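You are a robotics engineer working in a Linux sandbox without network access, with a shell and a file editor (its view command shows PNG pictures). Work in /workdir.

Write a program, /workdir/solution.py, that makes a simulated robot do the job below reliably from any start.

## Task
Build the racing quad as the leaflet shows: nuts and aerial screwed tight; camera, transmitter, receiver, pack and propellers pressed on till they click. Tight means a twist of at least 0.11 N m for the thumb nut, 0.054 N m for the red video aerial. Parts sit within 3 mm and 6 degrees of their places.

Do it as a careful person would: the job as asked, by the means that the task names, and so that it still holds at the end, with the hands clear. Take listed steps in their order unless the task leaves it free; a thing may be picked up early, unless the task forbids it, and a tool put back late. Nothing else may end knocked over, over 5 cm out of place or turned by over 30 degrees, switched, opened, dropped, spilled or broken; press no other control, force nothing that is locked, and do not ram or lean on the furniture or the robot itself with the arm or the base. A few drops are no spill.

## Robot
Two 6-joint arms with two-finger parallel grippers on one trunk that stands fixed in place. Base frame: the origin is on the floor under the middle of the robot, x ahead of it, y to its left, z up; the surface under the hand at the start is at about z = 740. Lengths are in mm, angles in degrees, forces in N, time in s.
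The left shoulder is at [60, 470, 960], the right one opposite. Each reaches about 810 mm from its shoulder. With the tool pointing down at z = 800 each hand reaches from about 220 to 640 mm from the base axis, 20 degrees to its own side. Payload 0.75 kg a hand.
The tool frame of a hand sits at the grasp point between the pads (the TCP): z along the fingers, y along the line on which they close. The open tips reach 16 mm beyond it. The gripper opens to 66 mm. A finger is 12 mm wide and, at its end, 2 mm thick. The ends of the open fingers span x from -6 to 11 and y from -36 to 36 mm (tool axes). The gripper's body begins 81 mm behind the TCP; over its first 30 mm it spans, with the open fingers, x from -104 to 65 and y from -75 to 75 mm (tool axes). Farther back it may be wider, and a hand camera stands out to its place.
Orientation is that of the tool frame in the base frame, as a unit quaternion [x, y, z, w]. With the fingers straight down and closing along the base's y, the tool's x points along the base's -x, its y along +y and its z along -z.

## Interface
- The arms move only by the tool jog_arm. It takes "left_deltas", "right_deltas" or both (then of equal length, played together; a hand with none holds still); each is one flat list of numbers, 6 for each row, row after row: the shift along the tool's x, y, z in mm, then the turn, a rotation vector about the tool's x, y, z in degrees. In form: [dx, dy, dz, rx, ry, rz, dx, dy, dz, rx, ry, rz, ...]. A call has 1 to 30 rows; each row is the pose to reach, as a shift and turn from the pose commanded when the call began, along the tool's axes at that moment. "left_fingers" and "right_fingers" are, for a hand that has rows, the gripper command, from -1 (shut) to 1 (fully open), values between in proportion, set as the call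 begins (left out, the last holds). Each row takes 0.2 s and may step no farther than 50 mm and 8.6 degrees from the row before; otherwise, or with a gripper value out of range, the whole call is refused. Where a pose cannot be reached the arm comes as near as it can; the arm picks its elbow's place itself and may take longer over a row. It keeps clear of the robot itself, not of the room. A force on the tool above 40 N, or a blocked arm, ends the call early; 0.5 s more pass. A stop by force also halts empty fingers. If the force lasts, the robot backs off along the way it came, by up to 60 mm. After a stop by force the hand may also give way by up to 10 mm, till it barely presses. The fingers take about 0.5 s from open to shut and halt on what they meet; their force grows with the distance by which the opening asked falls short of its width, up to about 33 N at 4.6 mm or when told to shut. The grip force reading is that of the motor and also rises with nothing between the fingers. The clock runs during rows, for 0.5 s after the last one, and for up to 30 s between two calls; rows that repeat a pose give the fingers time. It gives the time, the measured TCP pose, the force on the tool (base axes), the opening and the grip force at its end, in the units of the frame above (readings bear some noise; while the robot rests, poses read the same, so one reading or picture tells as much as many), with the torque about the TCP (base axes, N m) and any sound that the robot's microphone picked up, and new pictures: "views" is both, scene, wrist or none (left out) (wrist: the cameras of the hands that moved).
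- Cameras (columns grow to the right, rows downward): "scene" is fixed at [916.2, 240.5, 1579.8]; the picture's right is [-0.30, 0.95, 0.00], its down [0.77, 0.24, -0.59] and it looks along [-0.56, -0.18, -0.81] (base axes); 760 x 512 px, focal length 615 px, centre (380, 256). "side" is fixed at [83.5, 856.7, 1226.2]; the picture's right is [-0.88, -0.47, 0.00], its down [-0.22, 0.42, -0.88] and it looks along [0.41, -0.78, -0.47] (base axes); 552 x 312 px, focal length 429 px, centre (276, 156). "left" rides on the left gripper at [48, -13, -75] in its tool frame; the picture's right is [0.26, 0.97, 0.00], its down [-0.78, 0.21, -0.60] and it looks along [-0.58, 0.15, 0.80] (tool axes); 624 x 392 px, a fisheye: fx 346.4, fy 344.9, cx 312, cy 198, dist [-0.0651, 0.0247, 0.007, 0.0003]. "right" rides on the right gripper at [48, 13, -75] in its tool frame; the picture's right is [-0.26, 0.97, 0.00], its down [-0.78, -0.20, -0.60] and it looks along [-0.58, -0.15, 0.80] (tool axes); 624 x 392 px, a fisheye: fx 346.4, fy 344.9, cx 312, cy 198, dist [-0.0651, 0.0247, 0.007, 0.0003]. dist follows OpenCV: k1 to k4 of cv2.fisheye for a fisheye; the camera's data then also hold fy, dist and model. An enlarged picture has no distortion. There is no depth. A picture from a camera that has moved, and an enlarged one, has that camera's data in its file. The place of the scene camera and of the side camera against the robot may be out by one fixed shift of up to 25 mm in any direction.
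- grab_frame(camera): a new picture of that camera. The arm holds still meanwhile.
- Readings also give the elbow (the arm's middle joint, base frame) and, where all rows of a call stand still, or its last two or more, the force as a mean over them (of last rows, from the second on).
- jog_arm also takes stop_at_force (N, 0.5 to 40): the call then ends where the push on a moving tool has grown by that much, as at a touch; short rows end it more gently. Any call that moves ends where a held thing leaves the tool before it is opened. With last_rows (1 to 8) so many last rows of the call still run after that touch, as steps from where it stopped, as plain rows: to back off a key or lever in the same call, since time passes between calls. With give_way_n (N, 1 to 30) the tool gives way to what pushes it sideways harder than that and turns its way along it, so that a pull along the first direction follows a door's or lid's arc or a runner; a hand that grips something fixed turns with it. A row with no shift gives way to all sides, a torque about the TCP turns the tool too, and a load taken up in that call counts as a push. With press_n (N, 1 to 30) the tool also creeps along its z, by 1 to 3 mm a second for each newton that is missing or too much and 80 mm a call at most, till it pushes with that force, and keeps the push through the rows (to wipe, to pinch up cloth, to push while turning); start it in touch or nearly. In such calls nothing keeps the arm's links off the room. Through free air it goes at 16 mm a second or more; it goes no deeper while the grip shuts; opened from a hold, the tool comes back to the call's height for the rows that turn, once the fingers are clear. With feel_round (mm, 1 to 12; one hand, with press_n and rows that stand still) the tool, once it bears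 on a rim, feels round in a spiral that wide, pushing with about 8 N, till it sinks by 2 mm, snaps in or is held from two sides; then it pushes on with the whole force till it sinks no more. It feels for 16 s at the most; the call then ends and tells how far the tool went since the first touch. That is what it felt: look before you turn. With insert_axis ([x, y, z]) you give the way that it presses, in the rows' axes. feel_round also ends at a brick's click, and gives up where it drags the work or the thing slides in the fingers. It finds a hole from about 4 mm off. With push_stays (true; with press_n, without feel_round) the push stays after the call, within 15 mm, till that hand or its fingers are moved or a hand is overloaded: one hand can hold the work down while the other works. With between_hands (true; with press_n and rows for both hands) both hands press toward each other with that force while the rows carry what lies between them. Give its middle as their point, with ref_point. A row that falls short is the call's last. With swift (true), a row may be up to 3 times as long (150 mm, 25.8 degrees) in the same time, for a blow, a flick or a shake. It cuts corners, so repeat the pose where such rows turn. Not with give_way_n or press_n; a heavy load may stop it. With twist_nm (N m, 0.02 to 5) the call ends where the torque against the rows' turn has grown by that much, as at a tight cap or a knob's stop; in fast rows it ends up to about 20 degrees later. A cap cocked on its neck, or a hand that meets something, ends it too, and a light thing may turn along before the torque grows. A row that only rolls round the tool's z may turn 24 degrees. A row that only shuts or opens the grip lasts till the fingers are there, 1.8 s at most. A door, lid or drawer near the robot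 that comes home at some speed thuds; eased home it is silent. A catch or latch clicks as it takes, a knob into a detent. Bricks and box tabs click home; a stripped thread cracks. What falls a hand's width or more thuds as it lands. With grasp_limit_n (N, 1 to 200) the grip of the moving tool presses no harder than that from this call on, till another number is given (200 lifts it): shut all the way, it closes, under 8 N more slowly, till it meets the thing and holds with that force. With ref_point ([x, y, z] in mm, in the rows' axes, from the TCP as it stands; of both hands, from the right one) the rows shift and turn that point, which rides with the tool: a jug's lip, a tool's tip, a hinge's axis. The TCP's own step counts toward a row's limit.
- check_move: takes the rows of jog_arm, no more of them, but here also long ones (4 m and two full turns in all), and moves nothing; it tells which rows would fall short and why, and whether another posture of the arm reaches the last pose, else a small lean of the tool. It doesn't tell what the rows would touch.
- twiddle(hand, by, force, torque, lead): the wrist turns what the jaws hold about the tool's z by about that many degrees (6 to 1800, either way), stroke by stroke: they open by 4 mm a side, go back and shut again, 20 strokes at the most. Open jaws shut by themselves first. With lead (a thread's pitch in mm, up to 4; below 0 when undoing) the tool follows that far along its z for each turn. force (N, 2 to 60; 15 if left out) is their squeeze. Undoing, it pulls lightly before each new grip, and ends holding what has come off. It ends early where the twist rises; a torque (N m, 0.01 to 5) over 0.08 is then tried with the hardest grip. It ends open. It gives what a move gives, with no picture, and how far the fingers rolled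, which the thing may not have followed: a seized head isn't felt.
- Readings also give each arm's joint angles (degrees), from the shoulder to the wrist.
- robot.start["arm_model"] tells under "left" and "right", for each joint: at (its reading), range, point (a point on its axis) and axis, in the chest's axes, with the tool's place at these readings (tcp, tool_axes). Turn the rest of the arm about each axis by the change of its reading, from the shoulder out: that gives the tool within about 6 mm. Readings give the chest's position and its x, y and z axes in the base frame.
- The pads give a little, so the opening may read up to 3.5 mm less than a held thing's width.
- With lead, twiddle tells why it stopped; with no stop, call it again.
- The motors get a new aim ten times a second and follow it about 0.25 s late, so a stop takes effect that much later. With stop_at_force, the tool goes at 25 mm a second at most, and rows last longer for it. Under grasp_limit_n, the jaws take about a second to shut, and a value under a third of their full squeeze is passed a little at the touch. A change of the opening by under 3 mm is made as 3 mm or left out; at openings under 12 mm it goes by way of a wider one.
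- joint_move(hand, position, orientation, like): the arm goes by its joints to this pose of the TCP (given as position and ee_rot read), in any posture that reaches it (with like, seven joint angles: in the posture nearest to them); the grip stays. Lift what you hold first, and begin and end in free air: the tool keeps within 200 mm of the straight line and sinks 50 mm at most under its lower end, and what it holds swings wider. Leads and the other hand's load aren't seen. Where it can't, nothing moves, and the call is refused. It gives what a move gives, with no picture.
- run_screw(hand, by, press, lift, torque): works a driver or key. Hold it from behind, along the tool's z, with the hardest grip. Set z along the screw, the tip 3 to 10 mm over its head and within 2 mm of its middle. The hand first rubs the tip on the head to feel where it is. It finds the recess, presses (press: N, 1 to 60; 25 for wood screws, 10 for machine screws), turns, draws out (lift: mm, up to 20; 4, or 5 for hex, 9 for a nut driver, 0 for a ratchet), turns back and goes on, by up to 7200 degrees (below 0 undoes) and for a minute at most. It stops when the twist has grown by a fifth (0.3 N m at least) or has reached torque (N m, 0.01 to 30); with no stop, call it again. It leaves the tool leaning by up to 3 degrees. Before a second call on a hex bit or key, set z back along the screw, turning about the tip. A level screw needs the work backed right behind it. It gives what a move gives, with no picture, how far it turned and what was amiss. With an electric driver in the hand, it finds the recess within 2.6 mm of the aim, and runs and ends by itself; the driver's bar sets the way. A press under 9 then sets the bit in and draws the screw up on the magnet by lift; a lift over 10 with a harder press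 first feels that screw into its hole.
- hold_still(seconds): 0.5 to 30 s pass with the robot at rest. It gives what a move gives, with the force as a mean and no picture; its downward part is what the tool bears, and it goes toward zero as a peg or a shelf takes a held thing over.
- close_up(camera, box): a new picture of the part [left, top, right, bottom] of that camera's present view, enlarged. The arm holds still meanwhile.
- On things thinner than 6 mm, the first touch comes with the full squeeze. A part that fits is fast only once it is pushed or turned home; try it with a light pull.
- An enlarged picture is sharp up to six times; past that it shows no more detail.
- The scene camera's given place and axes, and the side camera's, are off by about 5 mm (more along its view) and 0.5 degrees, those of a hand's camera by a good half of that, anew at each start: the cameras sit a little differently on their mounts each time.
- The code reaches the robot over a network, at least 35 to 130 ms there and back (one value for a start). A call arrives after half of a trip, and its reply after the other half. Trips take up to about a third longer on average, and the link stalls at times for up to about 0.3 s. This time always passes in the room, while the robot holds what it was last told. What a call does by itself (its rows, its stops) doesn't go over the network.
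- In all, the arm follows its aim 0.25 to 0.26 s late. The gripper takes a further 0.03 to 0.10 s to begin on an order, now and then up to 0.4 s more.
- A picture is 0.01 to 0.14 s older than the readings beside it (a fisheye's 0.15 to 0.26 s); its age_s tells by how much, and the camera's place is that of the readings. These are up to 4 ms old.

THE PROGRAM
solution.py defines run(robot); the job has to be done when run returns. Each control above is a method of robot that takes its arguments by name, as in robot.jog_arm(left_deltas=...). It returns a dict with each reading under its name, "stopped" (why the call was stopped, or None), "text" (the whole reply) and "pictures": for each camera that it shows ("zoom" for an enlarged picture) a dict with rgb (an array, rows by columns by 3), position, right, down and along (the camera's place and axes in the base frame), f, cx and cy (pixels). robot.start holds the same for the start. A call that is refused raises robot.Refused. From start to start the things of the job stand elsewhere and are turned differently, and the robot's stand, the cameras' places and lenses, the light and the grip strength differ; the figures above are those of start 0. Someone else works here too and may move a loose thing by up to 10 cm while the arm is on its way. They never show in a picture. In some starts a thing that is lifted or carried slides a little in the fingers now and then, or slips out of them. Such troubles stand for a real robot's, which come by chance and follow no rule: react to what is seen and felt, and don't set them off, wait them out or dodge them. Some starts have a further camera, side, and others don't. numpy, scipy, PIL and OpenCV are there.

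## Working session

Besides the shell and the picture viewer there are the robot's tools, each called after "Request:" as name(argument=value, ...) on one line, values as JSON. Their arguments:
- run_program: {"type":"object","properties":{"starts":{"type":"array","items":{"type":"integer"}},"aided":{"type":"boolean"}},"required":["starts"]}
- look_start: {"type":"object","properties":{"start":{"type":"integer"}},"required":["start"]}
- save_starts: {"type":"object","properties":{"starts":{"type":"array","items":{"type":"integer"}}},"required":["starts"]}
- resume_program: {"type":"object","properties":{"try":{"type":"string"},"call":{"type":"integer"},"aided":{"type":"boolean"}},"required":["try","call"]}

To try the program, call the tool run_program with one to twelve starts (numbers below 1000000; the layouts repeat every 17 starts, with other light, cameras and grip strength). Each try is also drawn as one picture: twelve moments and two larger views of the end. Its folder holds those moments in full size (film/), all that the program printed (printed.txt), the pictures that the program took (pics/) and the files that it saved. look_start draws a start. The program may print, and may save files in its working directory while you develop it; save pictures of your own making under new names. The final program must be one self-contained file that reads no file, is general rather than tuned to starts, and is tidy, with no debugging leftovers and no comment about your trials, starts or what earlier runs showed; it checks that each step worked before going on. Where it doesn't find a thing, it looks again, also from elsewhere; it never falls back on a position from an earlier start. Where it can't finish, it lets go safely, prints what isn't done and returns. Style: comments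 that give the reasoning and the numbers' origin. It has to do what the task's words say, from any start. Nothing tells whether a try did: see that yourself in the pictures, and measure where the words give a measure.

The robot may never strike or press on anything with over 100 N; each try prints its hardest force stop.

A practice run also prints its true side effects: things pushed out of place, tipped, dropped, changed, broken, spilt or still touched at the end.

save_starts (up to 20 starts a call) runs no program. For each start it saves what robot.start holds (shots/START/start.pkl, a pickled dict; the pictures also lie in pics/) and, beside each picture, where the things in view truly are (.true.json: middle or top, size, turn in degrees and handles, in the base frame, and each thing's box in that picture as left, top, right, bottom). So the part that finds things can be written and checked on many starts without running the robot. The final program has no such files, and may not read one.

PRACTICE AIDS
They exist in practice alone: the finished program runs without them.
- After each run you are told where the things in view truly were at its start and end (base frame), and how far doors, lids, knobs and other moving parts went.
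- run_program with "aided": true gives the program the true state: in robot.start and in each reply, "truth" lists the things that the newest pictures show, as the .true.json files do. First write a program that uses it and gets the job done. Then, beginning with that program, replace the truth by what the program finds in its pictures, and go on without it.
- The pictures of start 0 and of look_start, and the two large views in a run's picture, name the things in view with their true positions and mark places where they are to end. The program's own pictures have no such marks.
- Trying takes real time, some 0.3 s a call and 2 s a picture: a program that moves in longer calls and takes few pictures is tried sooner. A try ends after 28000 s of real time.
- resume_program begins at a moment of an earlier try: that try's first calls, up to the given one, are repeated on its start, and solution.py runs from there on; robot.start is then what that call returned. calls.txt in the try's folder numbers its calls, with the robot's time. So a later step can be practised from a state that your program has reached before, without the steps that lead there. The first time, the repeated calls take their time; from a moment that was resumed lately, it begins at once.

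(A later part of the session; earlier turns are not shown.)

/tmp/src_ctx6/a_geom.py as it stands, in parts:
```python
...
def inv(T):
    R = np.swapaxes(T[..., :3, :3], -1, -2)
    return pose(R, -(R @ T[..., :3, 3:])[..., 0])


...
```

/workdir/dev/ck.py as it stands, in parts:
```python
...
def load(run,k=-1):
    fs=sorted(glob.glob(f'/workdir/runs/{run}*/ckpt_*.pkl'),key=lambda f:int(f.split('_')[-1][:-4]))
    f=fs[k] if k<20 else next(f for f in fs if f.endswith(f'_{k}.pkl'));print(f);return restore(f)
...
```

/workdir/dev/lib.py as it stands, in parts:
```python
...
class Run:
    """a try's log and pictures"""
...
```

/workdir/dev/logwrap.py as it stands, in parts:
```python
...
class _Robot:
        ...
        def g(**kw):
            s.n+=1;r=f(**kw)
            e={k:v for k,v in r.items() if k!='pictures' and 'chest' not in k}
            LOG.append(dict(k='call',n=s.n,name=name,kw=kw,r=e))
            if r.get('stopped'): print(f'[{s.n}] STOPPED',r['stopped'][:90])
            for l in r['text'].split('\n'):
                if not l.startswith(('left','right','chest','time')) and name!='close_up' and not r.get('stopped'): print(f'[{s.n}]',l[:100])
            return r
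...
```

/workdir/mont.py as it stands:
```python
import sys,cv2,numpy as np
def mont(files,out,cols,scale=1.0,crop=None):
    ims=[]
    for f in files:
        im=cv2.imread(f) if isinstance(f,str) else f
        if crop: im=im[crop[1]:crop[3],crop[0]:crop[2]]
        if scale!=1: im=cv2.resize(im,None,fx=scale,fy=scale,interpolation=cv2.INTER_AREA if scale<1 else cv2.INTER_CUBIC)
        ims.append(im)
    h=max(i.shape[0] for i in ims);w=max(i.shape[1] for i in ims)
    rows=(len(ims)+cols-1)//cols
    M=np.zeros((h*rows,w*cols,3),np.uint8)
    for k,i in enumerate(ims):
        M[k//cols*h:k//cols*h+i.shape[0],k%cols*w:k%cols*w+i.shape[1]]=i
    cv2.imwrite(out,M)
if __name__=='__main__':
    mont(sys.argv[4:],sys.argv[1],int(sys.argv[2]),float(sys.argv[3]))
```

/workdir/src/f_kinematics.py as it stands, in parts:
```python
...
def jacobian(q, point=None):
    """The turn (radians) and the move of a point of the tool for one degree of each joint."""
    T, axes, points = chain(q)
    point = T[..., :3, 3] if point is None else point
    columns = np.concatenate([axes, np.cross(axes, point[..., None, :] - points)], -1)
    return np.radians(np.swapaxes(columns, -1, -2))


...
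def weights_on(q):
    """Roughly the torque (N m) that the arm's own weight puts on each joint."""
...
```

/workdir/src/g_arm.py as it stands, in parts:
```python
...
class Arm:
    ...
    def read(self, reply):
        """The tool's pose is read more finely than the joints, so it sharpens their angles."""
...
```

```bash
cd /workdir && cat src/a_geom.py && cat dev/logwrap.py && cat exp/e20.py && cat build.py && cat dev/ed.py
```

```text
import collections
import itertools

import cv2
import numpy as np
from scipy.spatial import ConvexHull
from scipy.spatial.transform import Rotation

cv2.setNumThreads(1)

# ============================================================================
# Geometry.  A pose is a 4 x 4 matrix; lengths are mm, angles degrees unless a
# name says otherwise.
# ============================================================================
X, Y, Z = np.eye(3)
EYE = np.eye(4)
SIGNS = list(itertools.product((-1, 1), repeat=2))


def unit(v):
    v = np.asarray(v, float)
    return v / (np.linalg.norm(v, axis=-1, keepdims=True) + 1e-12)


def norm(v):
    return float(np.linalg.norm(v))


def exp_rot(radians):
    return cv2.Rodrigues(np.asarray(radians, float))[0]


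def log_rot(R):
    """The rotation vector of R, in radians."""
    return Rotation.from_matrix(R).as_rotvec()


def rot(axis, degrees):
    return exp_rot(unit(axis) * np.radians(degrees))


def angle(a, b):
    return float(np.degrees(np.arccos(np.clip(unit(a) @ unit(b), -1, 1))))


def turn_of(R):
    return float(np.degrees(np.arccos(np.clip((np.trace(R[:3, :3]) - 1) / 2, -1, 1))))


def align(a, b):
    """The smallest rotation that takes the direction a to the direction b."""
    axis = np.cross(a, b)
    if norm(axis) < 1e-9:
        axis = np.cross(a, X if abs(unit(a)[0]) < 0.9 else Y)
    return rot(axis, angle(a, b))


def heading(v):
    return float(np.degrees(np.arctan2(v[1], v[0])))


def spin(axis, degrees):
    """Rotations about x, y or z (0, 1, 2), one for each angle of an array."""
    a, i, j = np.radians(degrees), (axis + 1) % 3, (axis + 2) % 3
    R = np.zeros(np.shape(a) + (3, 3))
    R[..., axis, axis] = 1
    R[..., i, i] = R[..., j, j] = np.cos(a)
    R[..., j, i], R[..., i, j] = np.sin(a), -np.sin(a)
    return R


def wrap(value, period=360.0):
    return (value + period / 2) % period - period / 2


def pose(R=None, p=(0, 0, 0)):
    """A pose, or an array of poses."""
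    R = np.eye(3) if R is None else R
    T = np.zeros(np.broadcast_shapes(R.shape[:-2], np.shape(p)[:-1]) + (4, 4))
    T[..., :3, :3], T[..., :3, 3], T[..., 3, 3] = R, p, 1
    return T


def shift(*p):
    return pose(None, p if len(p) == 3 else p[0])


def about(point, R):
    """The rotation R about a point, as a pose."""
    return pose(R, point - R @ point)


def inv(T):
    R = np.swapaxes(T[..., :3, :3], -1, -2)
    return pose(R, -(R @ T[..., :3, 3:])[..., 0])


def apply(T, points):
    """Points moved by a pose; an array of poses gives an array of such sets."""
    moved = np.asarray(points, float) @ np.swapaxes(T[..., :3, :3], -1, -2)
    return moved + (T[..., None, :3, 3] if moved.ndim == T.ndim else T[..., :3, 3])


def gap(A, B):
    """The step from pose B to pose A: its turn (radians) and the move of the origin."""
    turn = log_rot(A[..., :3, :3] @ np.swapaxes(B[..., :3, :3], -1, -2))
    return np.concatenate([turn, A[..., :3, 3] - B[..., :3, 3]], -1)


def stepped(T, step):
    return pose(exp_rot(step[:3]) @ T[:3, :3], T[:3, 3] + step[3:])


def carry(lever):
    """The matrix that gives a step (turn, move) anew for a point so far away."""
    M = np.eye(6)
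    M[3:, :3] = np.cross(lever, np.eye(3))
    return M


def between(A, B, share):
    """The pose that lies this share of the way from A to B."""
    R = A[:3, :3] @ exp_rot(share * log_rot(A[:3, :3].T @ B[:3, :3]))
    return pose(R, A[:3, 3] + share * (B[:3, 3] - A[:3, 3]))


import pickle as _pickle, time as _time, traceback as _tb
LOG=[];_R=[None]
def _f(v):
    return np.round(v,2).tolist() if isinstance(v,(np.ndarray,float,np.floating)) else v
def note(**k):
    LOG.append(dict(k='note',call=_R[0].n,tag=TAG[0],**k))
class _Robot:
    def __init__(s,r): s._r=r;s.start=r.start;s.Refused=r.Refused;s.n=0
    def __getattr__(s,name):
        f=getattr(s._r,name)
        def g(**kw):
            s.n+=1;r=f(**kw)
            e={k:v for k,v in r.items() if k!='pictures' and 'chest' not in k}
            LOG.append(dict(k='call',n=s.n,name=name,kw=kw,r=e))
            if r.get('stopped'): print(f'[{s.n}] STOPPED',r['stopped'][:90])
            for l in r['text'].split('\n'):
                if not l.startswith(('left','right','chest','time')) and name!='close_up' and not r.get('stopped'): print(f'[{s.n}]',l[:100])
            return r
        return g
_zoom,_send=Arm.zoom,Arm.send
def _z(s,*a,**k):
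    p=_zoom(s,*a,**k);p.n=s.robot.n;LOG.append(dict(k='pic',n=p.n,side=s.side,q=s.q,width=s.width,pic=p,tag=TAG[0],mount=s.mount));_old.append(LOG[-1])
    while len(_old)>24: _freeze(_old.pop(0))
    return p
def _freeze(l):
    p=l.pop('pic');l.update(camera=p.camera,f=p.f,cx=p.middle[0],cy=p.middle[1],grey=p.grey,blockers=[b[1] for b in p.blockers])
    if hasattr(p,'host'): l['host']=(p.host.T,p.host.edges,p.host.quality)
def _s(s,aims,**k):
    q0=s.q;r=_send(s,aims,**k);LOG.append(dict(k='send',n=s.robot.n,side=s.side,q0=q0,q=s.q,aim=np.array(aims[-1]),way=s.way.copy(),tool=s.tool,force=s.force,width=s.width,tag=TAG[0],t=s.reply['time_s'],by=_tb.extract_stack(limit=2)[0].name));return r
Arm.zoom,Arm.send=_z,_s
TAG=[''];_old=[]
import fcntl as _fc,ctypes as _ct,os as _os,random as _rd
_trim=_ct.CDLL(None).malloc_trim;_trim(0);_fa=find_all
def find_all(*a):
    try: f=open(f'/tmp/lock{_rd.randrange(3)}','a')
    except OSError: return _fa(*a)
    with f:
        _fc.flock(f,_fc.LOCK_EX);r=_fa(*a);_trim(0);return r
_G={k:v for k,v in globals().items() if isinstance(v,Kind)};_G.update({k+'.shape':v.shape for k,v in _G.items()})
class _P(_pickle.Pickler):
    def persistent_id(s,o):
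        if o is _R[0]: return 'robot'
        return next((k for k,v in _G.items() if v is o),None) if isinstance(o,(Kind,Shape)) else None
    def reducer_override(s,o):
        if isinstance(o,type) and globals().get(o.__name__) is o and o.__name__ in _MINE: return eval,(f'__import__("builtins")._CLS["{o.__name__}"]',)
        return NotImplemented
class _U(_pickle.Unpickler):
    def persistent_load(s,k): return _R[0] if k=='robot' else _G[k]
_MINE={k:v for k,v in globals().items() if isinstance(v,type) and v.__module__==Arm.__module__}
import builtins as _b,gzip as _gz;_b._CLS=_MINE
def checkpoint(state,name):
    with _gz.open(f'ckpt_{_R[0].n}.pkl','wb',1) as f: _P(f).dump(state)
    _trim(0);B=state[0].bench;note(what='state',name=name,things=[(t.kind.name,t.T,bool(t.seat)) for t in [B.base]+B.things])
    _pickle.dump([l for l in LOG if 'pic' not in l],open('log.pkl','wb'))
def restore(path):
    _R[0].n=int(path.split('_')[-1][:-4]);return _U(_gz.open(path)).load()
np.set_printoptions(precision=2,suppress=True,linewidth=200)
def logged(run):
    def r(robot):
        _R[0]=_Robot(robot)
        try: run(_R[0])
        except Exception: print(_tb.format_exc())
        finally:
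            for l in _old: _freeze(l)
            _pickle.dump(LOG,open('log.pkl','wb'));print('cpu',round(_time.process_time()),'MB',__import__('resource').getrusage(0).ru_maxrss//1000)
    return r
WHERE={0:(384.0,242.7),1:(351.1,27.0),2:(359.6,258.3),3:(320.3,149.2),4:(359.1,214.2),5:(304.6,179.5),6:(352.2,3.4),7:(285.3,42.9),8:(382.9,229.6),9:(336.8,105.0),10:(417.2,265.7),11:(285.2,43.9),12:(334.2,111.3),13:(378.0,176.6),14:(346.0,67.8),15:(283.9,50.1),16:(380.4,246.8)}
def layout(robot):
    p=robot.start['left_position'];z={7:1053.8,11:1045.7}
    return min(WHERE,key=lambda k:norm(np.subtract(p[:2],WHERE[k]))+(abs(p[2]-z[k])/4 if k in z else 0))
A_,B_,C_=[6,8,13,14,15],[8,10,11,12],[0,1,2,3,16,17,18,19]
TODO={0:A_,9:A_,6:A_,13:A_,7:B_,15:B_,5:B_,2:B_,1:C_,3:C_,10:C_}
def run(robot):
    lay=layout(robot);print('layout',lay)
    b=Builder(robot);TAG[0]='begin'
    if not b.begin(): return print('no begin')
    print('missing',[t.kind.name for t in b.bench.things if t.T is None])
    seats=b.seats();checkpoint((b,seats),'begin');TAG[0]='clear'
    if 0 in TODO[lay]: b.clear_site(seats[:4])
    for i in TODO[lay]:
        s=seats[i]
        if b.arms[0].robot.n>800: break
        if s.host is None: continue
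        TAG[0]=s.name
        try: ok=b.fill(s)
        except Exception:
            print(_tb.format_exc());ok=False
            for a in b.arms:
                if a.held: b.drop_off(a)
        print(s.name,'OK' if ok else 'FAILED',s.done,'clicks',b.clicks);checkpoint((b,seats),s.name)
    for a in b.arms: b.park(a)
"""build.py [experiment file]: solution.py = src/*.py (+ the experiment, with logging)"""
import glob,sys
s=''.join(open(f).read() for f in sorted(glob.glob('/workdir/src/*.py')))
if len(sys.argv)>1: s+='\n'+open('/workdir/dev/logwrap.py').read()+'\n'+open(sys.argv[1]).read()+'\n'+'run=logged(run)\n'
else: s=s.rstrip()+'\n'
open('/workdir/solution.py','w').write(s);compile(s,'solution.py','exec')
def sub(f,a,b):
    f='/workdir/src/'+next(n for n in __import__('os').listdir('/workdir/src') if n.startswith(f+'_'))
    s=open(f).read();assert s.count(a)==1,(f,a,s.count(a));open(f,'w').write(s.replace(a,b))
def cut(f,a,b,new):
    "replace from the start of a up to (not including) b"
    f='/workdir/src/'+next(n for n in __import__('os').listdir('/workdir/src') if n.startswith(f+'_'))
    s=open(f).read();assert s.count(a)==1,(f,a,s.count(a));i=s.index(a);j=s.index(b,i+1) if b else len(s);open(f,'w').write(s[:i]+new+s[j:])
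```

```bash
cd /workdir && cat dev/t_E.py dev/t_E2.py; echo ------; cat dev/fake.py; echo -----; cat dev/t_fix.py; echo ----; cat dev/lib.py; echo; cat dev/show.py | head -60; ls; ls runs 2>/dev/null | tail -30
```

```text
exec(open('/workdir/dev/lib.py').read())
# data: (group, kind, aim, q, way)
D=[]
for d in sorted(glob.glob('/workdir/runs/020_*')):
    R=Run(d.split('/')[-1]);C={c['n']:c for c in R.calls};seg={'left':0,'right':0}
    for s in R.sends:
        c=C[s['n']]
        if c['r'].get('stopped'): seg[s['side']]+=1;continue
        D.append(dict(g=(d.split('_')[-1],s['side'],seg[s['side']]),by=s['by'],aim=s['aim'],q=s['q'],q0=s['q0'],way=s['way'],n=s['n'],F=s['force'],tag=s['tag'],w=s['width'],t=s['t']))
pickle.dump(D,open('/tmp/D.pkl','wb'));print(len(D))
exec(open('/workdir/dev/lib.py').read())
D=pickle.load(open('/tmp/D.pkl','rb'))
S=[d for d in D if d['by']=='settle' and abs(d['F'][2])<4]
G=sorted({d['g'] for d in S});G=[g for g in G if sum(d['g']==g for d in S)>5];S=[d for d in S if d['g'] in G]
def JE(aim):
    J=jacobian(aim,np.array([300.,0,0]));return np.linalg.inv(J)   # joint change for a world twist about (300,0,0)
def rows(d,useE=True):
    w=weights_on(d['aim']);A=np.zeros((6,24+6*len(G)))
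    for j in range(6): A[j,j]=d['way'][j];A[j,6+j]=w[j];A[j,12+j]=d['way'][j]*abs(w[j]);A[j,18+j]=1
    if useE: k=24+6*G.index(d['g']);A[:,k:k+6]=JE(d['aim'])*np.r_[[np.radians(1)]*3,1,1,1]
    return A
y=np.array([d['q']-d['aim'] for d in S]);Js=np.array([jacobian(d['aim'],apply(chain(d['aim'])[0],PAD)) for d in S])
for useE in (False,True):
    A=np.array([rows(d,useE) for d in S]);W=np.ones(len(S))
    for it in range(3):
        sw=1/np.array([.08,.15,.2,.2,.2,.2]);M=(A*sw[:,None]*W[:,None,None]).reshape(-1,A.shape[2]);reg=np.r_[np.full(18,1.),np.full(6,5.),np.tile([1,1,1,.2,.2,.2],len(G))]
        x=np.linalg.solve(M.T@M+np.diag(reg**2),M.T@(y*sw*W[:,None]).ravel());r=y-A@x;W=1/np.sqrt(1+((r*sw)**2).sum(1)/12)
    c=np.einsum('nij,nj->ni',Js,r)
    print('E',useE,'joint sd',r.std(0).round(3),'cart sd',c[:,3:].std(0).round(2),'mad',1.48*np.median(np.abs(c[:,3:]),0).round(2));print(x[:24].reshape(4,6).round(3))
for k,g in enumerate(G):
    m=np.array([d['g']==g for d in S]);print(g,m.sum(),x[24+6*k:30+6*k].round(2),c[m,3:].std(0).round(2))
pickle.dump((S,r,c),open('/tmp/res.pkl','wb'))
------
"""dry run of solution.py against an ideal robot without pictures: checks rows and code paths"""
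import pickle,sys,numpy as np,cv2,os
from scipy.spatial.transform import Rotation as Rot
g={};exec(compile(open('/workdir/solution.py').read(),'solution.py','exec'),g)
class Fake:
    class Refused(Exception): pass
    def __init__(s):
        s.start=pickle.load(open('/workdir/shots/3/start.pkl','rb'));s.r=dict(s.start,stopped=None);s.t=0
        s.T={h:g['pose'](Rot.from_quat(s.r[h+'_ee_rot']).as_matrix(),s.r[h+'_position']) for h in ('left','right')}
    def jog_arm(s,**k):
        for h,sg in (('left',1),('right',-1)):
            if h+'_deltas' not in k: continue
            D=np.reshape(k[h+'_deltas'],(-1,6));assert len(D)<=30 and np.isfinite(D).all();P=g['pose'](Rot.from_rotvec(D[:,3:],degrees=True).as_matrix(),D[:,:3]);P=np.r_[[np.eye(4)],P]
            e=g['gap'](P[1:],P[:-1]);assert np.linalg.norm(e[:,3:],axis=1).max()<50 and np.linalg.norm(e[:,:3],axis=1).max()<np.radians(8.6)
            low=(s.T[h]@P)[:,2,3].min();s.T[h]=T=s.T[h]@P[-1];q=g['solve_joints'](g['shift'](-60,-470*sg,-960)@T)*np.where([1,0,0,1,0,1],-sg,1)
            s.r[h+'_position']=T[:3,3];s.r[h+'_ee_rot']=Rot.from_matrix(T[:3,:3]).as_quat();s.r[h+'_joint angles']=np.insert(q,2,0);s.t+=.2*len(D)+.5;s.r['time_s']=s.t
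            if h+'_fingers' in k: s.r[h+'_grip_width']=33*(k[h+'_fingers']+1)
            if '-v' in sys.argv: print(h,len(D),T[:3,3].round(),T[:3,2].round(2),q.round(),round(low))
        return dict(s.r,pictures={})
    def close_up(s,camera,box):
        assert min(box)>=0 and box[2]<=624 and box[3]<=392
        return dict(pictures=dict(zoom=dict(rgb=np.full((624,624,3),170,np.uint8),f=430,cx=312,cy=312)))
os.chdir('/tmp');g['Calibration'].begin=lambda s:np.zeros((1,6))
r=Fake();g['run'](r);print('time',r.t)
-----
exec(open('/workdir/dev/t_plan.py').read().split("THR=9")[0])
src=open('/workdir/dev/fake.py').read();g=globals();Rot=Rotation
exec(src[src.index('class Fake'):src.index("os.chdir")])
NOTES=[]
def note(**k): NOTES.append(k)
class F2(Fake):
    n=0;w=0
    def jog_arm(s,**k):
        s.n+=1;r=Fake.jog_arm(s,**k)
        for h in ('left','right'): r[h+'_grip_width']=max(r[h+'_grip_width'],s.w)
        return r
def builder(lay):
    B,A_=bench_of(lay);r=F2();b=Builder(r);b.bench=B
    for a,f in zip(b.arms,A_): a.calibration=f.calibration;a.calibration.x[33:36]=2.3,-.5*a.sign,-1.8
    b.snap=lambda *a,**k:None
    return b,r
def put(b,s):
    th=next(t for t in b.bench.things if t.kind is s.kind and not t.seat);th.T=s.goals()[0];th.seat=s;s.part=th;return th
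if __name__=='__main__':
  for lay in map(int,sys.argv[1:]):
    b,r=builder(lay);seats=b.seats();out=[];t0=time.time()
    for i,s in enumerate(seats):
        th=put(b,s)
        if s.way=='screw':
            th.seat=None;c=apply(s.host.T,s.at[:3,3])+THREADS[s.kind].height*Z
            arm,tool,deg=b.stroke(th,c);out.append(f'{s.name[:1]}{i}:{arm.side[0]}{angle(tool[:3,2],-Z):.0f}/{deg}')
            if '-s' in os.environ.get('O',''):
                r.w=THREADS[s.kind].width-1;n,t=r.n,r.t;b.screw(th,s,s.rests);out[-1]+=f'({r.n-n},{r.t-t:.0f}s)';r.w=0
            th.seat=s;th.T=s.goals()[0]
        if s.kind in CROWNS:
            pr=[];b.press=lambda arm,p:pr.append((arm.side[0],angle(arm.tool[:3,2],-Z),apply(inv(th.T),apply(arm.tool,p))));b.push(th,0)
            out.append(f'P{s.name[:3]}:'+(f'{pr[0][0]}{pr[0][1]:.0f}' if pr else 'NONE'))
    print(lay,OFF[lay],' '.join(out),round(time.time()-t0),flush=True)
----
import os,sys,glob,pickle,json,time
os.environ['OMP_NUM_THREADS']='1';os.environ['OPENBLAS_NUM_THREADS']='1'
sys.path.insert(0,'/workdir');sys.path.insert(0,'/workdir/dev')
for _f in sorted(glob.glob('/workdir/src/*.py')): exec(compile(open(_f).read(),_f,'exec'))
np.set_printoptions(precision=2,suppress=True,linewidth=200)
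from mont import mont
def draw(pic,items,others=(),im=None,crop=None,size=None):
    """items: [(shape,T)] -> BGR picture with outline points (green found, red not)"""
    im=pic.rgb[:,:,::-1].copy() if im is None else im;allp=[]
    for sh,T in items:
        l=outline(sh,T,pic,others,900)
        if len(l['index'])<6: continue
        w=max(.35,.9/np.median(l['scale']));o,m=edges_near(pic,l,2.5*w);s=(np.minimum(1.5*m,1)*np.exp(-.5*(o/w)**2)).max(1)
        for p,k in zip(l['pixels'],s): cv2.circle(im,(int(p[0]*16),int(p[1]*16)),7,(0,255,0) if k>.4 else (255,0,255),-1,cv2.LINE_AA,4)
        allp.append(l['pixels'])
    if crop and allp:
        P=np.concatenate(allp);c=(P.min(0)+P.max(0))/2;h=min(311,(P.max(0)-P.min(0)).max()/2+15);c=np.clip(c,h,623-h)
        im=im[int(c[1]-h):int(c[1]+h),int(c[0]-h):int(c[0]+h)]
    if size: im=cv2.resize(im,(size,size),interpolation=cv2.INTER_AREA if im.shape[0]>size else cv2.INTER_CUBIC)
    return im
def err(A,B): return np.r_[np.degrees(log_rot(A[:3,:3]@B[:3,:3].T)),A[:3,3]-B[:3,3]]
class Run:
    """a try's log and pictures"""
    def __init__(s,name):
        s.dir=sorted(glob.glob(f'/workdir/runs/{name}*'),key=len)[0];s.L=pickle.load(open(s.dir+'/log.pkl','rb'));s.pics=[l for l in s.L if l['k']=='pic'];s.notes=[l for l in s.L if l['k']=='note']
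        ns=[l['n'] for l in s.L if l['k']=='call' and l['name']=='close_up'];s.files=dict(zip(ns,sorted(glob.glob(s.dir+'/pics/*_zoom.png'),key=lambda f:int(f.split('/')[-1].split('_')[0]))[-len(ns):]));s.sends=[l for l in s.L if l['k']=='send'];s.calls=[l for l in s.L if l['k']=='call']
    def pic(s,l):
        if isinstance(l,int): l=next(p for p in s.pics if p['n']==l)
        p=Picture(dict(l,rgb=cv2.imread(s.files[l['n']])[:,:,::-1].copy()),l['camera'].copy(),l['grey']);p.q,p.width,p.side,p.n,p.tag=l['q'],l['width'],l['side'],l['n'],l['tag']
        if l['blockers']: p.blockers=[(FINGERS[s],T,1.0) for s,T in zip((-1,1),l['blockers'])]
        return p

exec(open('/workdir/dev/lib.py').read())
def notes(R,lo=0,hi=1e9,what=None):
    for n in R.notes:
        if lo<=n['call']<=hi and n['what']!='state' and (what is None or n['what'] in what):
            d={k:(np.round(v,2).tolist() if isinstance(v,(np.ndarray,float,np.floating)) else v) for k,v in n.items() if k not in('k','tag','what','T','call','in_hand','n')}
            if 'in_hand' in n: d['ih']=np.round(np.r_[np.degrees(log_rot(n['in_hand'][:3,:3])),n['in_hand'][:3,3]],1).tolist()
            if 'misses' in d and len(d['misses'])>2: m=n['misses'];d['misses']=np.round(np.r_[m[0],np.abs(m).max(0)],2).tolist()
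            print(n['call'],n['what'],' '.join(f'{k}={v}' for k,v in d.items()).replace(', ',' '))
KINDS={k.name:k for k in KIT+[BASE]}
def overlay(R,n,size=400,crop=False,plain=False):
    p=R.pic(n);l=next(l for l in R.pics if l['n']==n);items=[]
    for m in R.notes:
        if m.get('n')==n and 'T' in m: items.append((KINDS[m['kind']].shape,m['T']))
    im=draw(p,[] if plain else items,size=size,crop=crop);cv2.putText(im,str(n),(4,16),0,.55,(0,255,255),2);return im
def sheet(R,ns,cols=3,size=400,**k): mont([overlay(R,n,size,**k) for n in ns],'pics/m.png',cols,1)
if __name__=='__main__':
    R=Run(sys.argv[1]);a=sys.argv[2:]
    if a and a[0]=='p': sheet(R,[int(x) for x in a[1:]],min(3,len(a)-1),420 if len(a)>3 else 624)
    elif a and a[0]=='r': sheet(R,[int(x) for x in a[1:]],min(3,len(a)-1),420 if len(a)>3 else 624,plain=True)
    else: notes(R,*[int(x) for x in a[:2]],what=a[2].split(',') if len(a)>2 else None)
build.py
dev
exp
mont.py
pics
runs
shots
solution.py
src
start0
truth.py
014_start25
015_start26
015_start27
015_start28
015_start29
015_start30
015_start31
015_start32
015_start33
016_start2
017_start0
017_start13
017_start2
017_start6
018_start0
019_start0
019_start11
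019_start14
019_start4
020_start0
020_start1
020_start10
020_start13
020_start15
020_start2
020_start3
020_start5
020_start6
020_start7
020_start9
```

```bash
cd /workdir && sed -n 1,110p src/h_find.py; cat dev/t_turn.py; cat dev/tr.py
```

```text
# ============================================================================
# Finding things.  Pictures from several sides are laid over each other, level
# by level, so that colours and edges add up where they truly are.  Each way in
# which a part can lie is tried against that, and the best tries are then fitted.
# ============================================================================
HUES = ("red", "orange", "yellow", "gold", "green", "blue", "purple", "wood", "cream", "white", "carbon", "any")
WAYS = 6                                # level edges are told apart in steps of 30 degrees


class Kind:
    """A kind of part.  'turns' is how often it looks alike in a turn about its z; 0 if round.

    A fit has to reach the quality 'least' to count as found; more for a shape that is easily mimicked.
    """

    def __init__(self, name, shape, telltale, balance, turns=1, either_end=False, grips=(), least=0.43):
        self.name, self.shape, self.turns, self.least = name, shape, turns, least
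        self.grips = Grips(shape, grips) if grips else None
        self.telltale, self.balance = HUES.index(telltale), np.array(balance, float)
        self.likes = [pose(rot(Z, k * 360 / max(turns, 1))) for k in range(max(turns, 1))]
        self.likes += [about(self.balance, rot(X, 180))] * either_end
        self.rests, self.aliases = self._rests(), self._aliases()
        self.templates = [self.template(rest) for rest in self.rests]

    def _rests(self):
        """The poses in which it lies still: upright, or on a low face of its hull that its weight falls within."""
        planes = ConvexHull(self.shape.vertices - self.balance).equations
        feet = -planes[:, :3] * planes[:, 3:]
        planes = planes[(feet @ planes[:, :3].T + planes[:, 3]).max(1) < 0.02]
        planes = planes[(planes[:, 3] > 1.6 * planes[:, 3].max() - 2) | (planes[:, 2] < -0.99)]
        downs = []
        for plane in planes[np.argsort(0.1 * planes[:, 2] - planes[:, 3])]:
            if all(self.tilt_between(plane[:3], down) > 25 for down in downs):
                downs.append(plane[:3])
        return [self.grounded(align(down, -Z)) for down in sorted(downs, key=lambda down: down[2])]

    def _aliases(self):
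        """The turns that lay the largest solid roughly on itself; only details tell them apart."""
        corners = max((solid.vertices for solid in self.shape.solids), key=lambda v: np.ptp(v, axis=0).prod())
        size, middle, aliases = np.ptp(corners, axis=0), (corners.min(0) + corners.max(0)) / 2, [EYE]
        for R in Rotation.create_group("O").as_matrix():
            if np.abs(np.abs(R) @ size - size).max() < 5.5 and all(self.apart(about(middle, R), T) > 3 for T in aliases):
                aliases.append(about(middle, R))
        return aliases[1:]

    def tilt_between(self, a, b):
        """The angle between two directions of the part, as far as it can be told."""
        return min(angle(c, b) if self.turns else abs(angle(c, Z) - angle(b, Z))
                   for c in (like[:3, :3] @ a for like in self.likes))

    def grounded(self, R):
        """The pose, so turned, that has its balance over the origin and its lowest point at z = 0."""
        x, y, _ = R @ self.balance
        return pose(R, (-x, -y, -(self.shape.vertices @ R[2]).min()))

    def settled(self, T, ground):
        """The nearest pose in which it lies still on level ground of this height."""
        up = T[2, :3]
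        ups = [like[:3, :3] @ rest[2, :3] for like in self.likes for rest in self.rests]
        if not self.turns:
            ups = [rot(Z, heading(up) - heading(u)) @ u for u in ups]
        T = about(apply(T, self.balance), align(T[:3, :3] @ min(ups, key=lambda u: angle(u, up)), Z)) @ T
        return shift(0, 0, ground - apply(T, self.shape.vertices)[:, 2].min()) @ T

    def apart(self, A, B):
        """The mm between two poses, with their difference in turn counted at the part's rim."""
        turn = min(turn_of(R) if self.turns else angle(R[2], Z)
                   for R in (A[:3, :3].T @ (B @ like)[:3, :3] for like in self.likes))
        return norm(apply(A, self.balance) - apply(B, self.balance)) + np.radians(turn) * self.shape.radius

    def template(self, rest):
        """What shows from above: points, their colours (-1 on edges), the edges' ways, weights."""
        shape, up = self.shape, rest[2, :3]
        hues = np.array([HUES.index({"black": "carbon", "brass": "gold"}.get(name, name if name in HUES else "any"))
                         for name in COLOURS])[shape.face_colours]
        faces = np.nonzero(shape.face_normals @ up > -0.1)[0]
        faces = faces[~shape.hides((shape.face_points + 0.5 * shape.face_normals)[faces], 900 * up)]
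        facing = shape.edge_normals @ up
        edges = np.nonzero((np.abs(shape.edge_along @ up) < 0.5) & np.where(
            shape.edge_sharp | shape.edge_printed, facing.max(0) > 0.4, facing[0] * facing[1] <= 0))[0][:200]
        edges = edges[~shape.hides(shape.edge_points[edges], 900 * up)][:70]
        # Each colour and each way of the edges is a group, and every group has to be borne out.
        patches = [faces[hues[faces] == hue] for hue in np.unique(hues[faces])]
        shares = np.sqrt([len(patch) for patch in patches])
        patches = [patch[:int(50 * share / shares.sum()) + 1] for patch, share in zip(patches, shares)]
        faces = np.concatenate(patches)
        lengthwise = np.abs(shape.edge_along[edges] @ rest[0, :3]) > 0.7
        groups = np.r_[hues[faces], -1 - lengthwise]
        members = groups[:, None] == np.unique(groups)
        return dict(points=np.r_[shape.face_points[faces], shape.edge_points[edges]],
                    hues=np.r_[hues[faces], np.full(len(edges), -1)],
                    ways=np.r_[np.zeros((len(faces), 3)), shape.edge_along[edges]],
                    means=(members / members.sum(0) / 255).astype(np.float32), shares=members.sum(0) / len(groups))


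class Volume:
    """For a box over the table: how far the pictures agree on each colour and on level edges."""

    STEP = np.array([2.0, 2.0, 3.0])

    def __init__(self, pictures, low, high, on_mat, others, top):
        self.low = np.r_[low, TABLE + 3]
        self.size = ((np.r_[high, top] - self.low) / self.STEP).astype(int) + 1
        nx, ny, nz = self.size
        maps = [self._maps(picture, on_mat, others) for picture in pictures]
        Picture.forget()
        self.cells = np.zeros((nz, ny, nx, len(HUES) + WAYS + 2), np.uint8)
        for k in range(nz):
            total = np.zeros(self.cells.shape[1:], np.float32)
            for picture, layers in zip(pictures, maps):
exec(open('/workdir/dev/lib.py').read())
R=Run(sys.argv[1]);lo,hi=int(sys.argv[2]),int(sys.argv[3]);C={c['n']:c for c in R.calls};ev=int(sys.argv[4]) if len(sys.argv)>4 else 1;k=0
for n in R.notes:
    if not lo<=n['call']<=hi: continue
    if n['what']=='stroke': print(n['call'],'stroke',n['side'],round(n['lean']),n['degrees']);side=n['side']
    if n['what']=='check': print(n['call'],'check q%.2f'%n['q'],n['misses'][0],'tilt %.0f'%n['tilt'])
    if n['what']=='turn':
        k+=1
        if k%ev: continue
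        r=C[n['call']]['r'];T=r['truth'];name='thumb' if n['tag'][0]=='t' else 'red vi'
        p=np.array(r[side+'_position']);t=min((t for t in T if t['name'].startswith(name)),key=lambda t:norm(t['centre']-p),default=None);h=[x for x in T if x['name'].startswith('top pl' if name=='thumb' else 'video t')]
        print(n['call'],'left %.0f step %.0f tw %.2f w%.1f gf%.0f'%(n['left'],n['step'],n['twist'],n['width'],r[side+'_grip_force']),'F',n['force'].round().astype(int),'miss',n['miss'].round(1),'off',n['off'].round(1),t and (np.array(t['centre']).astype(int),int(t['yaw']),t['tilt']),h and (np.array(h[0]['centre']).astype(int),int(h[0]['yaw'])),r.get('heard') or '')
exec(open('/workdir/dev/lib.py').read())
R=Run(sys.argv[1]);lo,hi=int(sys.argv[2]),int(sys.argv[3]);nm=sys.argv[4]
S={s['n']:s for s in R.sends}
for c in R.calls:
    if lo<=c['n']<=hi:
        r=c['r'];t=[(np.array(x['centre']).round().astype(int).tolist(),round(x['yaw']),x['tilt']) for x in r.get('truth',[]) if x['name'].startswith(nm)]
        s=S.get(c['n']);sd=s['side'] if s else ''
        print(c['n'],c['name'][:5],s['by'] if s else '',sd[:1],*( [s['tool'][:3,3].round(1),s['tool'][:3,2].round(2),s['tool'][:3,1].round(2),'F',s['force'].round(),'w',s['width'],'gf',r[sd+'_grip_force']] if s else []),t,(r.get('stopped') or '')[:40],r.get('heard') or '')
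```

```bash
cd /workdir && ls runs/020_start0 | head; cat > /tmp/a.py <<'E'
exec(open('/workdir/dev/lib.py').read())
for st in (0,13,9):
    R=Run(f'020_start{st}');S={s['n']:s for s in R.sends};last=None;print('start',st)
    for c in R.calls:
        r=c['r'];v=[x for x in r.get('truth',[]) if x['name'].startswith('video t')];h=r.get('heard')
        s=S.get(c['n'])
        if s and s['tag']!='aerial' and not (h and s['tag']=='transmitter'): continue
        cur=v and (v[0]['centre'][2],v[0]['tilt'])
        if h or (s and cur and (last is None or abs(cur[0]-last[0])>.25 or abs(cur[1]-last[1])>1)):
            print(' ',c['n'],s and s['by'],h,cur,s and s['force'].round());
        if cur and s: last=cur
print(v, {k:v for k,v in r.items() if k not in('truth',)}.keys())
import collections
for d in sorted(glob.glob('runs/020_*')):
    R=Run(d.split('/')[-1]);g={s:[c['r'][s+'_grip_force'] for c in R.calls if c['name']=='jog_arm' and c['kw'].get(s+'_fingers')==-1 and c['r'][s+'_grip_width']>10] for s in('left','right')}
    print(d[-7:],{k:(np.percentile(v,90).round(1) if v else None) for k,v in g.items()},collections.Counter(l[:50] for c in R.calls for l in c['r']['text'].split('\n') if not l.startswith(('left','right','chest','time')) and c['name']!='close_up').most_common(6))
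E
python3 /tmp/a.py
```

```text
calls.txt
ckpt_1162.pkl
ckpt_347.pkl
ckpt_412.pkl
ckpt_46.pkl
ckpt_471.pkl
film
film.png
log.pkl
pics
start 0
  345 press snap (772.0, 1) [-1.  0. 14.]
start 13
  179 press snap (772.0, 1) [ 3.  2. 16.]
  988 swing pop (774.0, 1) [-4. -5.  1.]
  989 fingers None (773.0, 0) [0. 1. 0.]
  1005 fingers None (774.0, 0) [-4. -2.  0.]
  1006 swing None (773.0, 1) [-3. -4.  0.]
  1070 fingers None (774.0, 1) [-4. -2.  0.]
  1071 swing None (773.0, 1) [ 3.  2. -0.]
  1200 swing None (774.0, 1) [-3. -5. -2.]
  1201 fingers None (773.0, 0) [-3. -4.  0.]
  1275 swing None (774.0, 1) [-2. -2. -1.]
  1276 fingers None (773.0, 0) [-0. -0.  0.]
  1412 swing None (774.0, 1) [-3. -2.  0.]
  1413 swing None (775.0, 1) [-1.  1.  1.]
  1414 fingers None (773.0, 0) [1. 1. 0.]
  1422 fingers None (778.0, 0) [-1. -1.  0.]
  1423 swing None (773.0, 0) [ 5.  4. -4.]
  1427 swing None (780.0, 0) [-2. -1.  0.]
  1428 swing None (784.0, 0) [-2. -4.  0.]
  1429 swing None (783.0, 0) [-3. -3. -1.]
  1430 swing None (784.0, 0) [-2. -5. -1.]
  1431 fingers None (778.0, 3) [ 2.  3. -0.]
  1432 swing None (770.0, 99) [-4. -2. -0.]
  1462 follow None (801.0, 99) [ 2.  2. -3.]
  1465 follow None (820.0, 2) [-3. -1.  0.]
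  1467 settle None (782.0, 1) [-1. -0.  1.]
  1468 follow None (813.0, 2) [ 0.  0. -2.]
  1469 settle None (781.0, 1) [0. 0. 1.]
  1470 follow None (812.0, 2) [ 1.  2. -2.]
  1471 settle None (783.0, 1) [ 2. -1.  0.]
  1472 follow None (815.0, 2) [-0.  1. -2.]
  1473 settle None (782.0, 1) [ 0. -1.  0.]
  1474 follow None (813.0, 2) [ 2.  0. -1.]
  1475 settle None (782.0, 1) [-1.  0.  1.]
  1476 follow None (814.0, 2) [ 0.  0. -2.]
  1477 settle None (782.0, 1) [ 1. -0.  1.]
  1479 follow None (814.0, 2) [ 0.  0. -2.]
  1480 settle None (782.0, 1) [1. 0. 1.]
  1481 follow None (814.0, 2) [ 1.  1. -2.]
  1482 settle None (783.0, 1) [ 0. -0.  1.]
  1483 follow None (812.0, 2) [ 1.  0. -2.]
  1484 settle None (785.0, 1) [-0. -0. -1.]
  1485 follow None (815.0, 2) [ 1.  1. -2.]
  1486 settle None (783.0, 1) [ 1. -0. -1.]
  1488 follow None (813.0, 2) [ 1. -0. -2.]
  1489 settle None (783.0, 1) [-1. -0.  1.]
  1490 follow None (813.0, 2) [ 2.  0. -2.]
  1491 settle None (784.0, 1) [ 1. -1.  0.]
  1492 follow None (812.0, 2) [-1.  1. -3.]
  1493 settle None (784.0, 1) [1. 0. 1.]
  1494 follow None (812.0, 2) [ 0. -1. -2.]
  1495 settle None (783.0, 1) [ 0. -0.  1.]
  1496 follow None (812.0, 2) [ 1.  1. -2.]
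  1497 settle None (783.0, 1) [-1. -0.  0.]
  1499 creep None (778.0, 1) [-2. -1.  5.]
  1501 follow None (788.0, 1) [ 3.  2. -2.]
  1502 follow None (812.0, 2) [ 0.  1. -2.]
  1503 settle None (783.0, 1) [-0.  0.  1.]
  1505 follow None (812.0, 2) [ 1.  0. -2.]
  1506 settle None (782.0, 1) [1. 0. 0.]
  1507 follow None (811.0, 2) [-0. -0. -2.]
  1508 settle None (783.0, 1) [0. 1. 0.]
  1509 follow None (813.0, 2) [ 1.  1. -3.]
  1510 settle None (783.0, 1) [-1.  0. -0.]
  1512 follow None (813.0, 2) [-0.  0. -2.]
  1513 settle None (783.0, 1) [-0.  0.  0.]
  1515 creep None (779.0, 1) [-1.  0.  4.]
  1517 follow None (789.0, 1) [ 3.  2. -2.]
  1518 follow None (812.0, 2) [ 0. -0. -3.]
  1519 settle None (783.0, 1) [0. 0. 1.]
  1521 follow None (811.0, 2) [-0.  1. -3.]
  1522 settle None (783.0, 1) [-0.  0.  1.]
  1524 creep None (778.0, 1) [-2. -1.  5.]
  1526 follow None (788.0, 1) [ 4.  2. -2.]
  1527 follow None (812.0, 2) [ 1.  1. -2.]
  1528 settle None (784.0, 1) [ 0. -0.  1.]
  1529 follow None (813.0, 2) [ 0.  0. -2.]
  1530 settle None (783.0, 1) [1. 0. 0.]
  1531 follow None (814.0, 2) [ 1.  0. -2.]
  1532 settle None (784.0, 1) [ 1. -0. -0.]
  1533 follow None (812.0, 2) [ 1. -0. -2.]
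  1534 settle None (783.0, 1) [-1.  0.  1.]
  1536 follow None (813.0, 2) [ 0.  1. -2.]
  1537 settle None (784.0, 1) [ 0. -0.  1.]
  1538 follow None (812.0, 2) [ 2.  0. -2.]
  1539 settle None (782.0, 1) [-0. -1.  0.]
  1540 follow None (812.0, 2) [-0.  1. -2.]
  1541 settle None (783.0, 1) [0. 0. 1.]
  1542 follow None (813.0, 3) [ 0.  1. -2.]
  1543 settle None (782.0, 1) [-0.  0. -0.]
  1545 creep None (779.0, 1) [-1. -1.  3.]
  1547 follow None (789.0, 1) [ 3.  1. -2.]
  1548 follow None (814.0, 2) [ 0. -0. -2.]
  1549 settle None (785.0, 1) [0. 0. 0.]
  1550 follow None (814.0, 2) [ 2.  1. -2.]
  1551 settle None (783.0, 1) [-1. -0.  0.]
  1552 follow None (813.0, 2) [ 1.  1. -2.]
  1553 settle None (784.0, 1) [-0. -1.  1.]
  1554 follow None (812.0, 2) [ 1.  1. -2.]
  1555 settle None (783.0, 1) [-0.  0.  1.]
  1557 follow None (813.0, 2) [ 0.  1. -2.]
  1558 settle None (784.0, 1) [ 1. -0.  1.]
  1559 follow None (814.0, 3) [ 2.  1. -3.]
  1560 settle None (783.0, 1) [ 0. -0.  1.]
  1562 creep None (779.0, 1) [-1. -2.  5.]
  1564 fingers None (778.0, 4) [-1. -1.  3.]
  1565 follow None (777.0, 18) [ 2.  1. -2.]
  1570 settle None (777.0, 21) [ 1. -0.  1.]
  1571 follow None (778.0, 27) [ 4.  2. -1.]
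  1573 follow None (779.0, 30) [ 3.  2. -1.]
start 9
  131 press snap (772.0, 2) [ 2.  1. 18.]
  416 follow None (772.0, 0) [-2. -2.  1.]
  586 swing pop (773.0, 1) [-4. -4.  2.]
  862 fingers None (774.0, 0) [-4. -2.  0.]
  863 swing None (773.0, 0) [-4. -4.  1.]
  888 fingers None (774.0, 1) [-4. -2.  0.]
  889 swing None (773.0, 0) [ 3.  1. -1.]
  1226 press None (772.0, 1) [ 1.  0. 15.]
  1227 press None (771.0, 1) [-2. -2. 20.]
  1231 press None (772.0, 1) [ 0. -0.  5.]
  1232 follow None (771.0, 0) [ 1.  0. -2.]
  1242 creep None (772.0, 1) [2. 2. 4.]
  1243 press None (771.0, 1) [ 2.  1. 12.]
  1249 press None (772.0, 1) [2. 1. 6.]
  1250 follow None (771.0, 0) [ 1.  0. -2.]
  1256 creep None (772.0, 1) [2. 0. 4.]
  1257 press None (771.0, 0) [-2. -1.  9.]
  1274 creep None (772.0, 1) [-1. -2.  3.]
  1275 press None (771.0, 1) [0. 0. 8.]
  1291 creep None (772.0, 1) [-0.  1.  3.]
  1292 press None (771.0, 1) [-1. -0.  9.]
  1307 creep None (772.0, 1) [0. 0. 4.]
  1308 press None (771.0, 1) [ 1.  0. 11.]
  1329 press None (772.0, 0) [-2. -2. 31.]
  1331 press None (771.0, 0) [-3. -3.  6.]
[{'name': 'video transmitter', 'centre': [602.0, -53.0, 771.0], 'size': [24.0, 22.0, 27.0], 'yaw': -93.0, 'tilt': 0, 'foot_top_z': [758.0, 785.0]}] dict_keys(['stopped', 'text', 'time_s', 'left_position', 'left_ee_rot', 'left_ft_force', 'left_torque', 'left_grip_width', 'left_grip_force', 'left_joint angles', 'left_elbow', 'right_position', 'right_ee_rot', 'right_ft_force', 'right_torque', 'right_grip_width', 'right_grip_force', 'right_joint angles', 'right_elbow', "right joints allow a turn about the tool's z of"])
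_start0 {'left': np.float64(33.3), 'right': np.float64(32.5)} [('heard: snap', 2)]
_start1 {'left': np.float64(30.2), 'right': np.float64(30.3)} [('heard: snap', 6), ('heard: pop', 2)]
start10 {'left': np.float64(32.5), 'right': np.float64(32.5)} [('heard: snap', 4)]
start13 {'left': np.float64(33.3), 'right': np.float64(32.5)} [('heard: snap', 3), ('heard: pop', 1)]
start15 {'left': np.float64(30.6), 'right': np.float64(27.2)} []
_start2 {'left': np.float64(33.1), 'right': np.float64(33.1)} [('stopped in row 4 (right hand): the held thing left', 1), ('stopped in row 28 (right hand): the held thing lef', 1)]
_start3 {'left': np.float64(31.2), 'right': np.float64(31.3)} [('heard: snap', 4)]
_start5 {'left': np.float64(24.5), 'right': np.float64(32.6)} [('stopped in row 4 (left hand): the held thing left ', 1)]
_start6 {'left': np.float64(33.3), 'right': np.float64(33.0)} [('heard: snap', 1), ('stopped in row 4 (right hand): the held thing left', 1), ('heard: thud, thud, thud', 1)]
_start7 {'left': np.float64(33.1), 'right': np.float64(24.6)} [('stopped in row 13 (right hand): the held thing lef', 1)]
_start9 {'left': np.float64(25.2), 'right': np.float64(15.1)} [('heard: snap', 2), ('heard: pop', 1)]
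```

```bash
cd /workdir && python3 dev/t_E.py && python3 dev/t_E2.py | head -12
```

```text
7955
E False joint sd [0.1  0.43 0.74 0.31 0.42 0.33] cart sd [1.08 1.25 1.92] mad [0.96 1.18 1.78]
[[-0.17 -2.11  0.61 -0.19 -0.6  -0.18]
 [ 0.    0.13 -0.23  0.19  0.69 -0.  ]
 [ 0.    0.13 -0.23  0.2   0.37 -0.  ]
 [ 0.01 -0.08  0.02  0.04  0.02  0.01]]
E True joint sd [0.08 0.23 0.4  0.18 0.29 0.23] cart sd [0.85 0.7  1.43] mad [0.8  0.67 1.41]
[[-0.18 -0.4  -0.58 -0.23 -0.26 -0.17]
 [ 0.    0.05  0.11  0.36  0.18 -0.  ]
 [ 0.    0.05  0.11  0.3   0.05  0.  ]
 [ 0.01 -0.02 -0.02 -0.    0.01  0.01]]
('start0', 'left', 0) 318 [-0.58 -0.81 -0.01  1.55 -1.26  3.51] [0.73 0.67 1.34]
('start1', 'left', 0) 24 [-1.09 -0.59  0.01  0.05 -1.7   2.01] [0.75 0.8  0.98]
```

```bash
cd /workdir && cat > dev/t_E3.py <<'E'
exec(open('/workdir/dev/lib.py').read())
D=pickle.load(open('/tmp/D.pkl','rb'))
REF=np.array([300.,0,0]);U=np.r_[[np.radians(1)]*3,1,1,1]
def JE(aim): return np.linalg.inv(jacobian(aim,REF))*U
# joint fit of follow ends and settle ends
S=[d for d in D if (d['by']=='settle' and abs(d['F'][2])<4) or (d['by']=='follow' and np.abs(d['q']-d['q0']).max()>8)]
G=sorted({d['g'] for d in S});G=[g for g in G if sum(d['g']==g and d['by']=='settle' for d in S)>5];S=[d for d in S if d['g'] in G]
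def feats(d):
    w=weights_on(d['aim']);A=np.zeros((6,24));f=d['by']=='follow'
    for j in range(6): A[j,j+6*f]=d['way'][j];A[j,12+j]=w[j];A[j,18+j]=d['way'][j]*abs(w[j])
    return A
def rows(d):
    A=np.zeros((6,24+6*len(G)));A[:,:24]=feats(d);k=24+6*G.index(d['g']);A[:,k:k+6]=JE(d['aim']);return A
y=np.array([d['q']-d['aim'] for d in S]);A=np.array([rows(d) for d in S]);F=np.array([d['by']=='follow' for d in S])
sw=1/np.array([.08,.2,.3,.2,.25,.2])/np.where(F,1.8,1)[:,None];W=np.ones_like(y)
for it in range(4):
    M=(A*(sw*W)[...,None]).reshape(-1,A.shape[2]);reg=np.r_[np.full(24,1.),np.tile([1,1,1,.2,.2,.2],len(G))]
    x=np.linalg.solve(M.T@M+np.diag(reg**2),M.T@(y*sw*W).ravel());r=y-A@x;W=1/np.sqrt(1+(r*sw)**2/4)
print(x[:24].reshape(4,6).round(3));print('settle sd',r[~F].std(0).round(2),'follow sd',r[F].std(0).round(2),'mad',1.48*np.median(abs(r[F]),0).round(2))
E0=np.array([x[24+6*k:30+6*k]*([1,1,1,1,1,1] if g[1]=='left' else [-1,1,-1,1,-1,1]) for k,g in enumerate(G) if g[2]==0]);print('start prior (left)',E0.mean(0),E0.std(0))
print('later',[(g,x[24+6*k:30+6*k].round(1).tolist()) for k,g in enumerate(G) if g[2]])
print('corr settle');print(np.corrcoef(r[~F].T).round(1))
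for j in (1,2):
  for f in (0,1):
    for wy in(-1,1):
        m=(F==f)&np.array([d['way'][j]==wy for d in S])
        if m.sum()>5: print(j,f,wy,m.sum(),r[m,j].mean().round(2),r[m,j].std().round(2))
print('w',np.mean([weights_on(d['aim']) for d in S],0),np.std([weights_on(d['aim']) for d in S],0))
pickle.dump((x[:24],r,S),open('/tmp/x.pkl','wb'))
E
python3 dev/t_E3.py
```

```text
[[-0.18 -0.26 -0.57 -0.19 -0.22 -0.15]
 [-0.14 -0.28 -0.62 -0.17 -0.13 -0.16]
 [ 0.    0.17  0.11  0.43  0.19  0.  ]
 [ 0.   -0.07  0.1   0.07  0.02  0.  ]]
settle sd [0.08 0.23 0.41 0.18 0.29 0.22] follow sd [0.11 0.23 0.34 0.17 0.24 0.22] mad [0.1  0.16 0.27 0.16 0.22 0.21]
start prior (left) [-0.76 -0.76  0.01  1.18 -1.34  3.06] [0.23 0.08 0.06 0.8  0.42 0.77]
later [(('start2', 'right', 2), [1.3, -0.8, -0.1, 0.1, -0.1, 1.8]), (('start6', 'right', 1), [1.0, -1.1, -0.1, -0.4, 0.3, 4.3]), (('start7', 'right', 1), [1.1, -0.8, -0.0, 0.5, 0.9, 2.6])]
corr settle
[[ 1.  -0.   0.1 -0.5 -0.1  0.4]
 [-0.   1.  -0.8 -0.1  0.7  0.1]
 [ 0.1 -0.8  1.   0.1 -0.8 -0.2]
 [-0.5 -0.1  0.1  1.  -0.1 -0.6]
 [-0.1  0.7 -0.8 -0.1  1.   0.2]
 [ 0.4  0.1 -0.2 -0.6  0.2  1. ]]
1 0 1 1604 -0.0 0.23
1 1 -1 674 -0.01 0.24
1 1 1 1030 0.01 0.23
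2 0 1 1604 0.02 0.41
2 1 -1 819 -0.01 0.41
2 1 1 885 0.0 0.27
w [ 0.    7.61  3.22 -0.03  0.05 -0.  ] [0.   1.56 0.37 0.27 0.21 0.  ]
```

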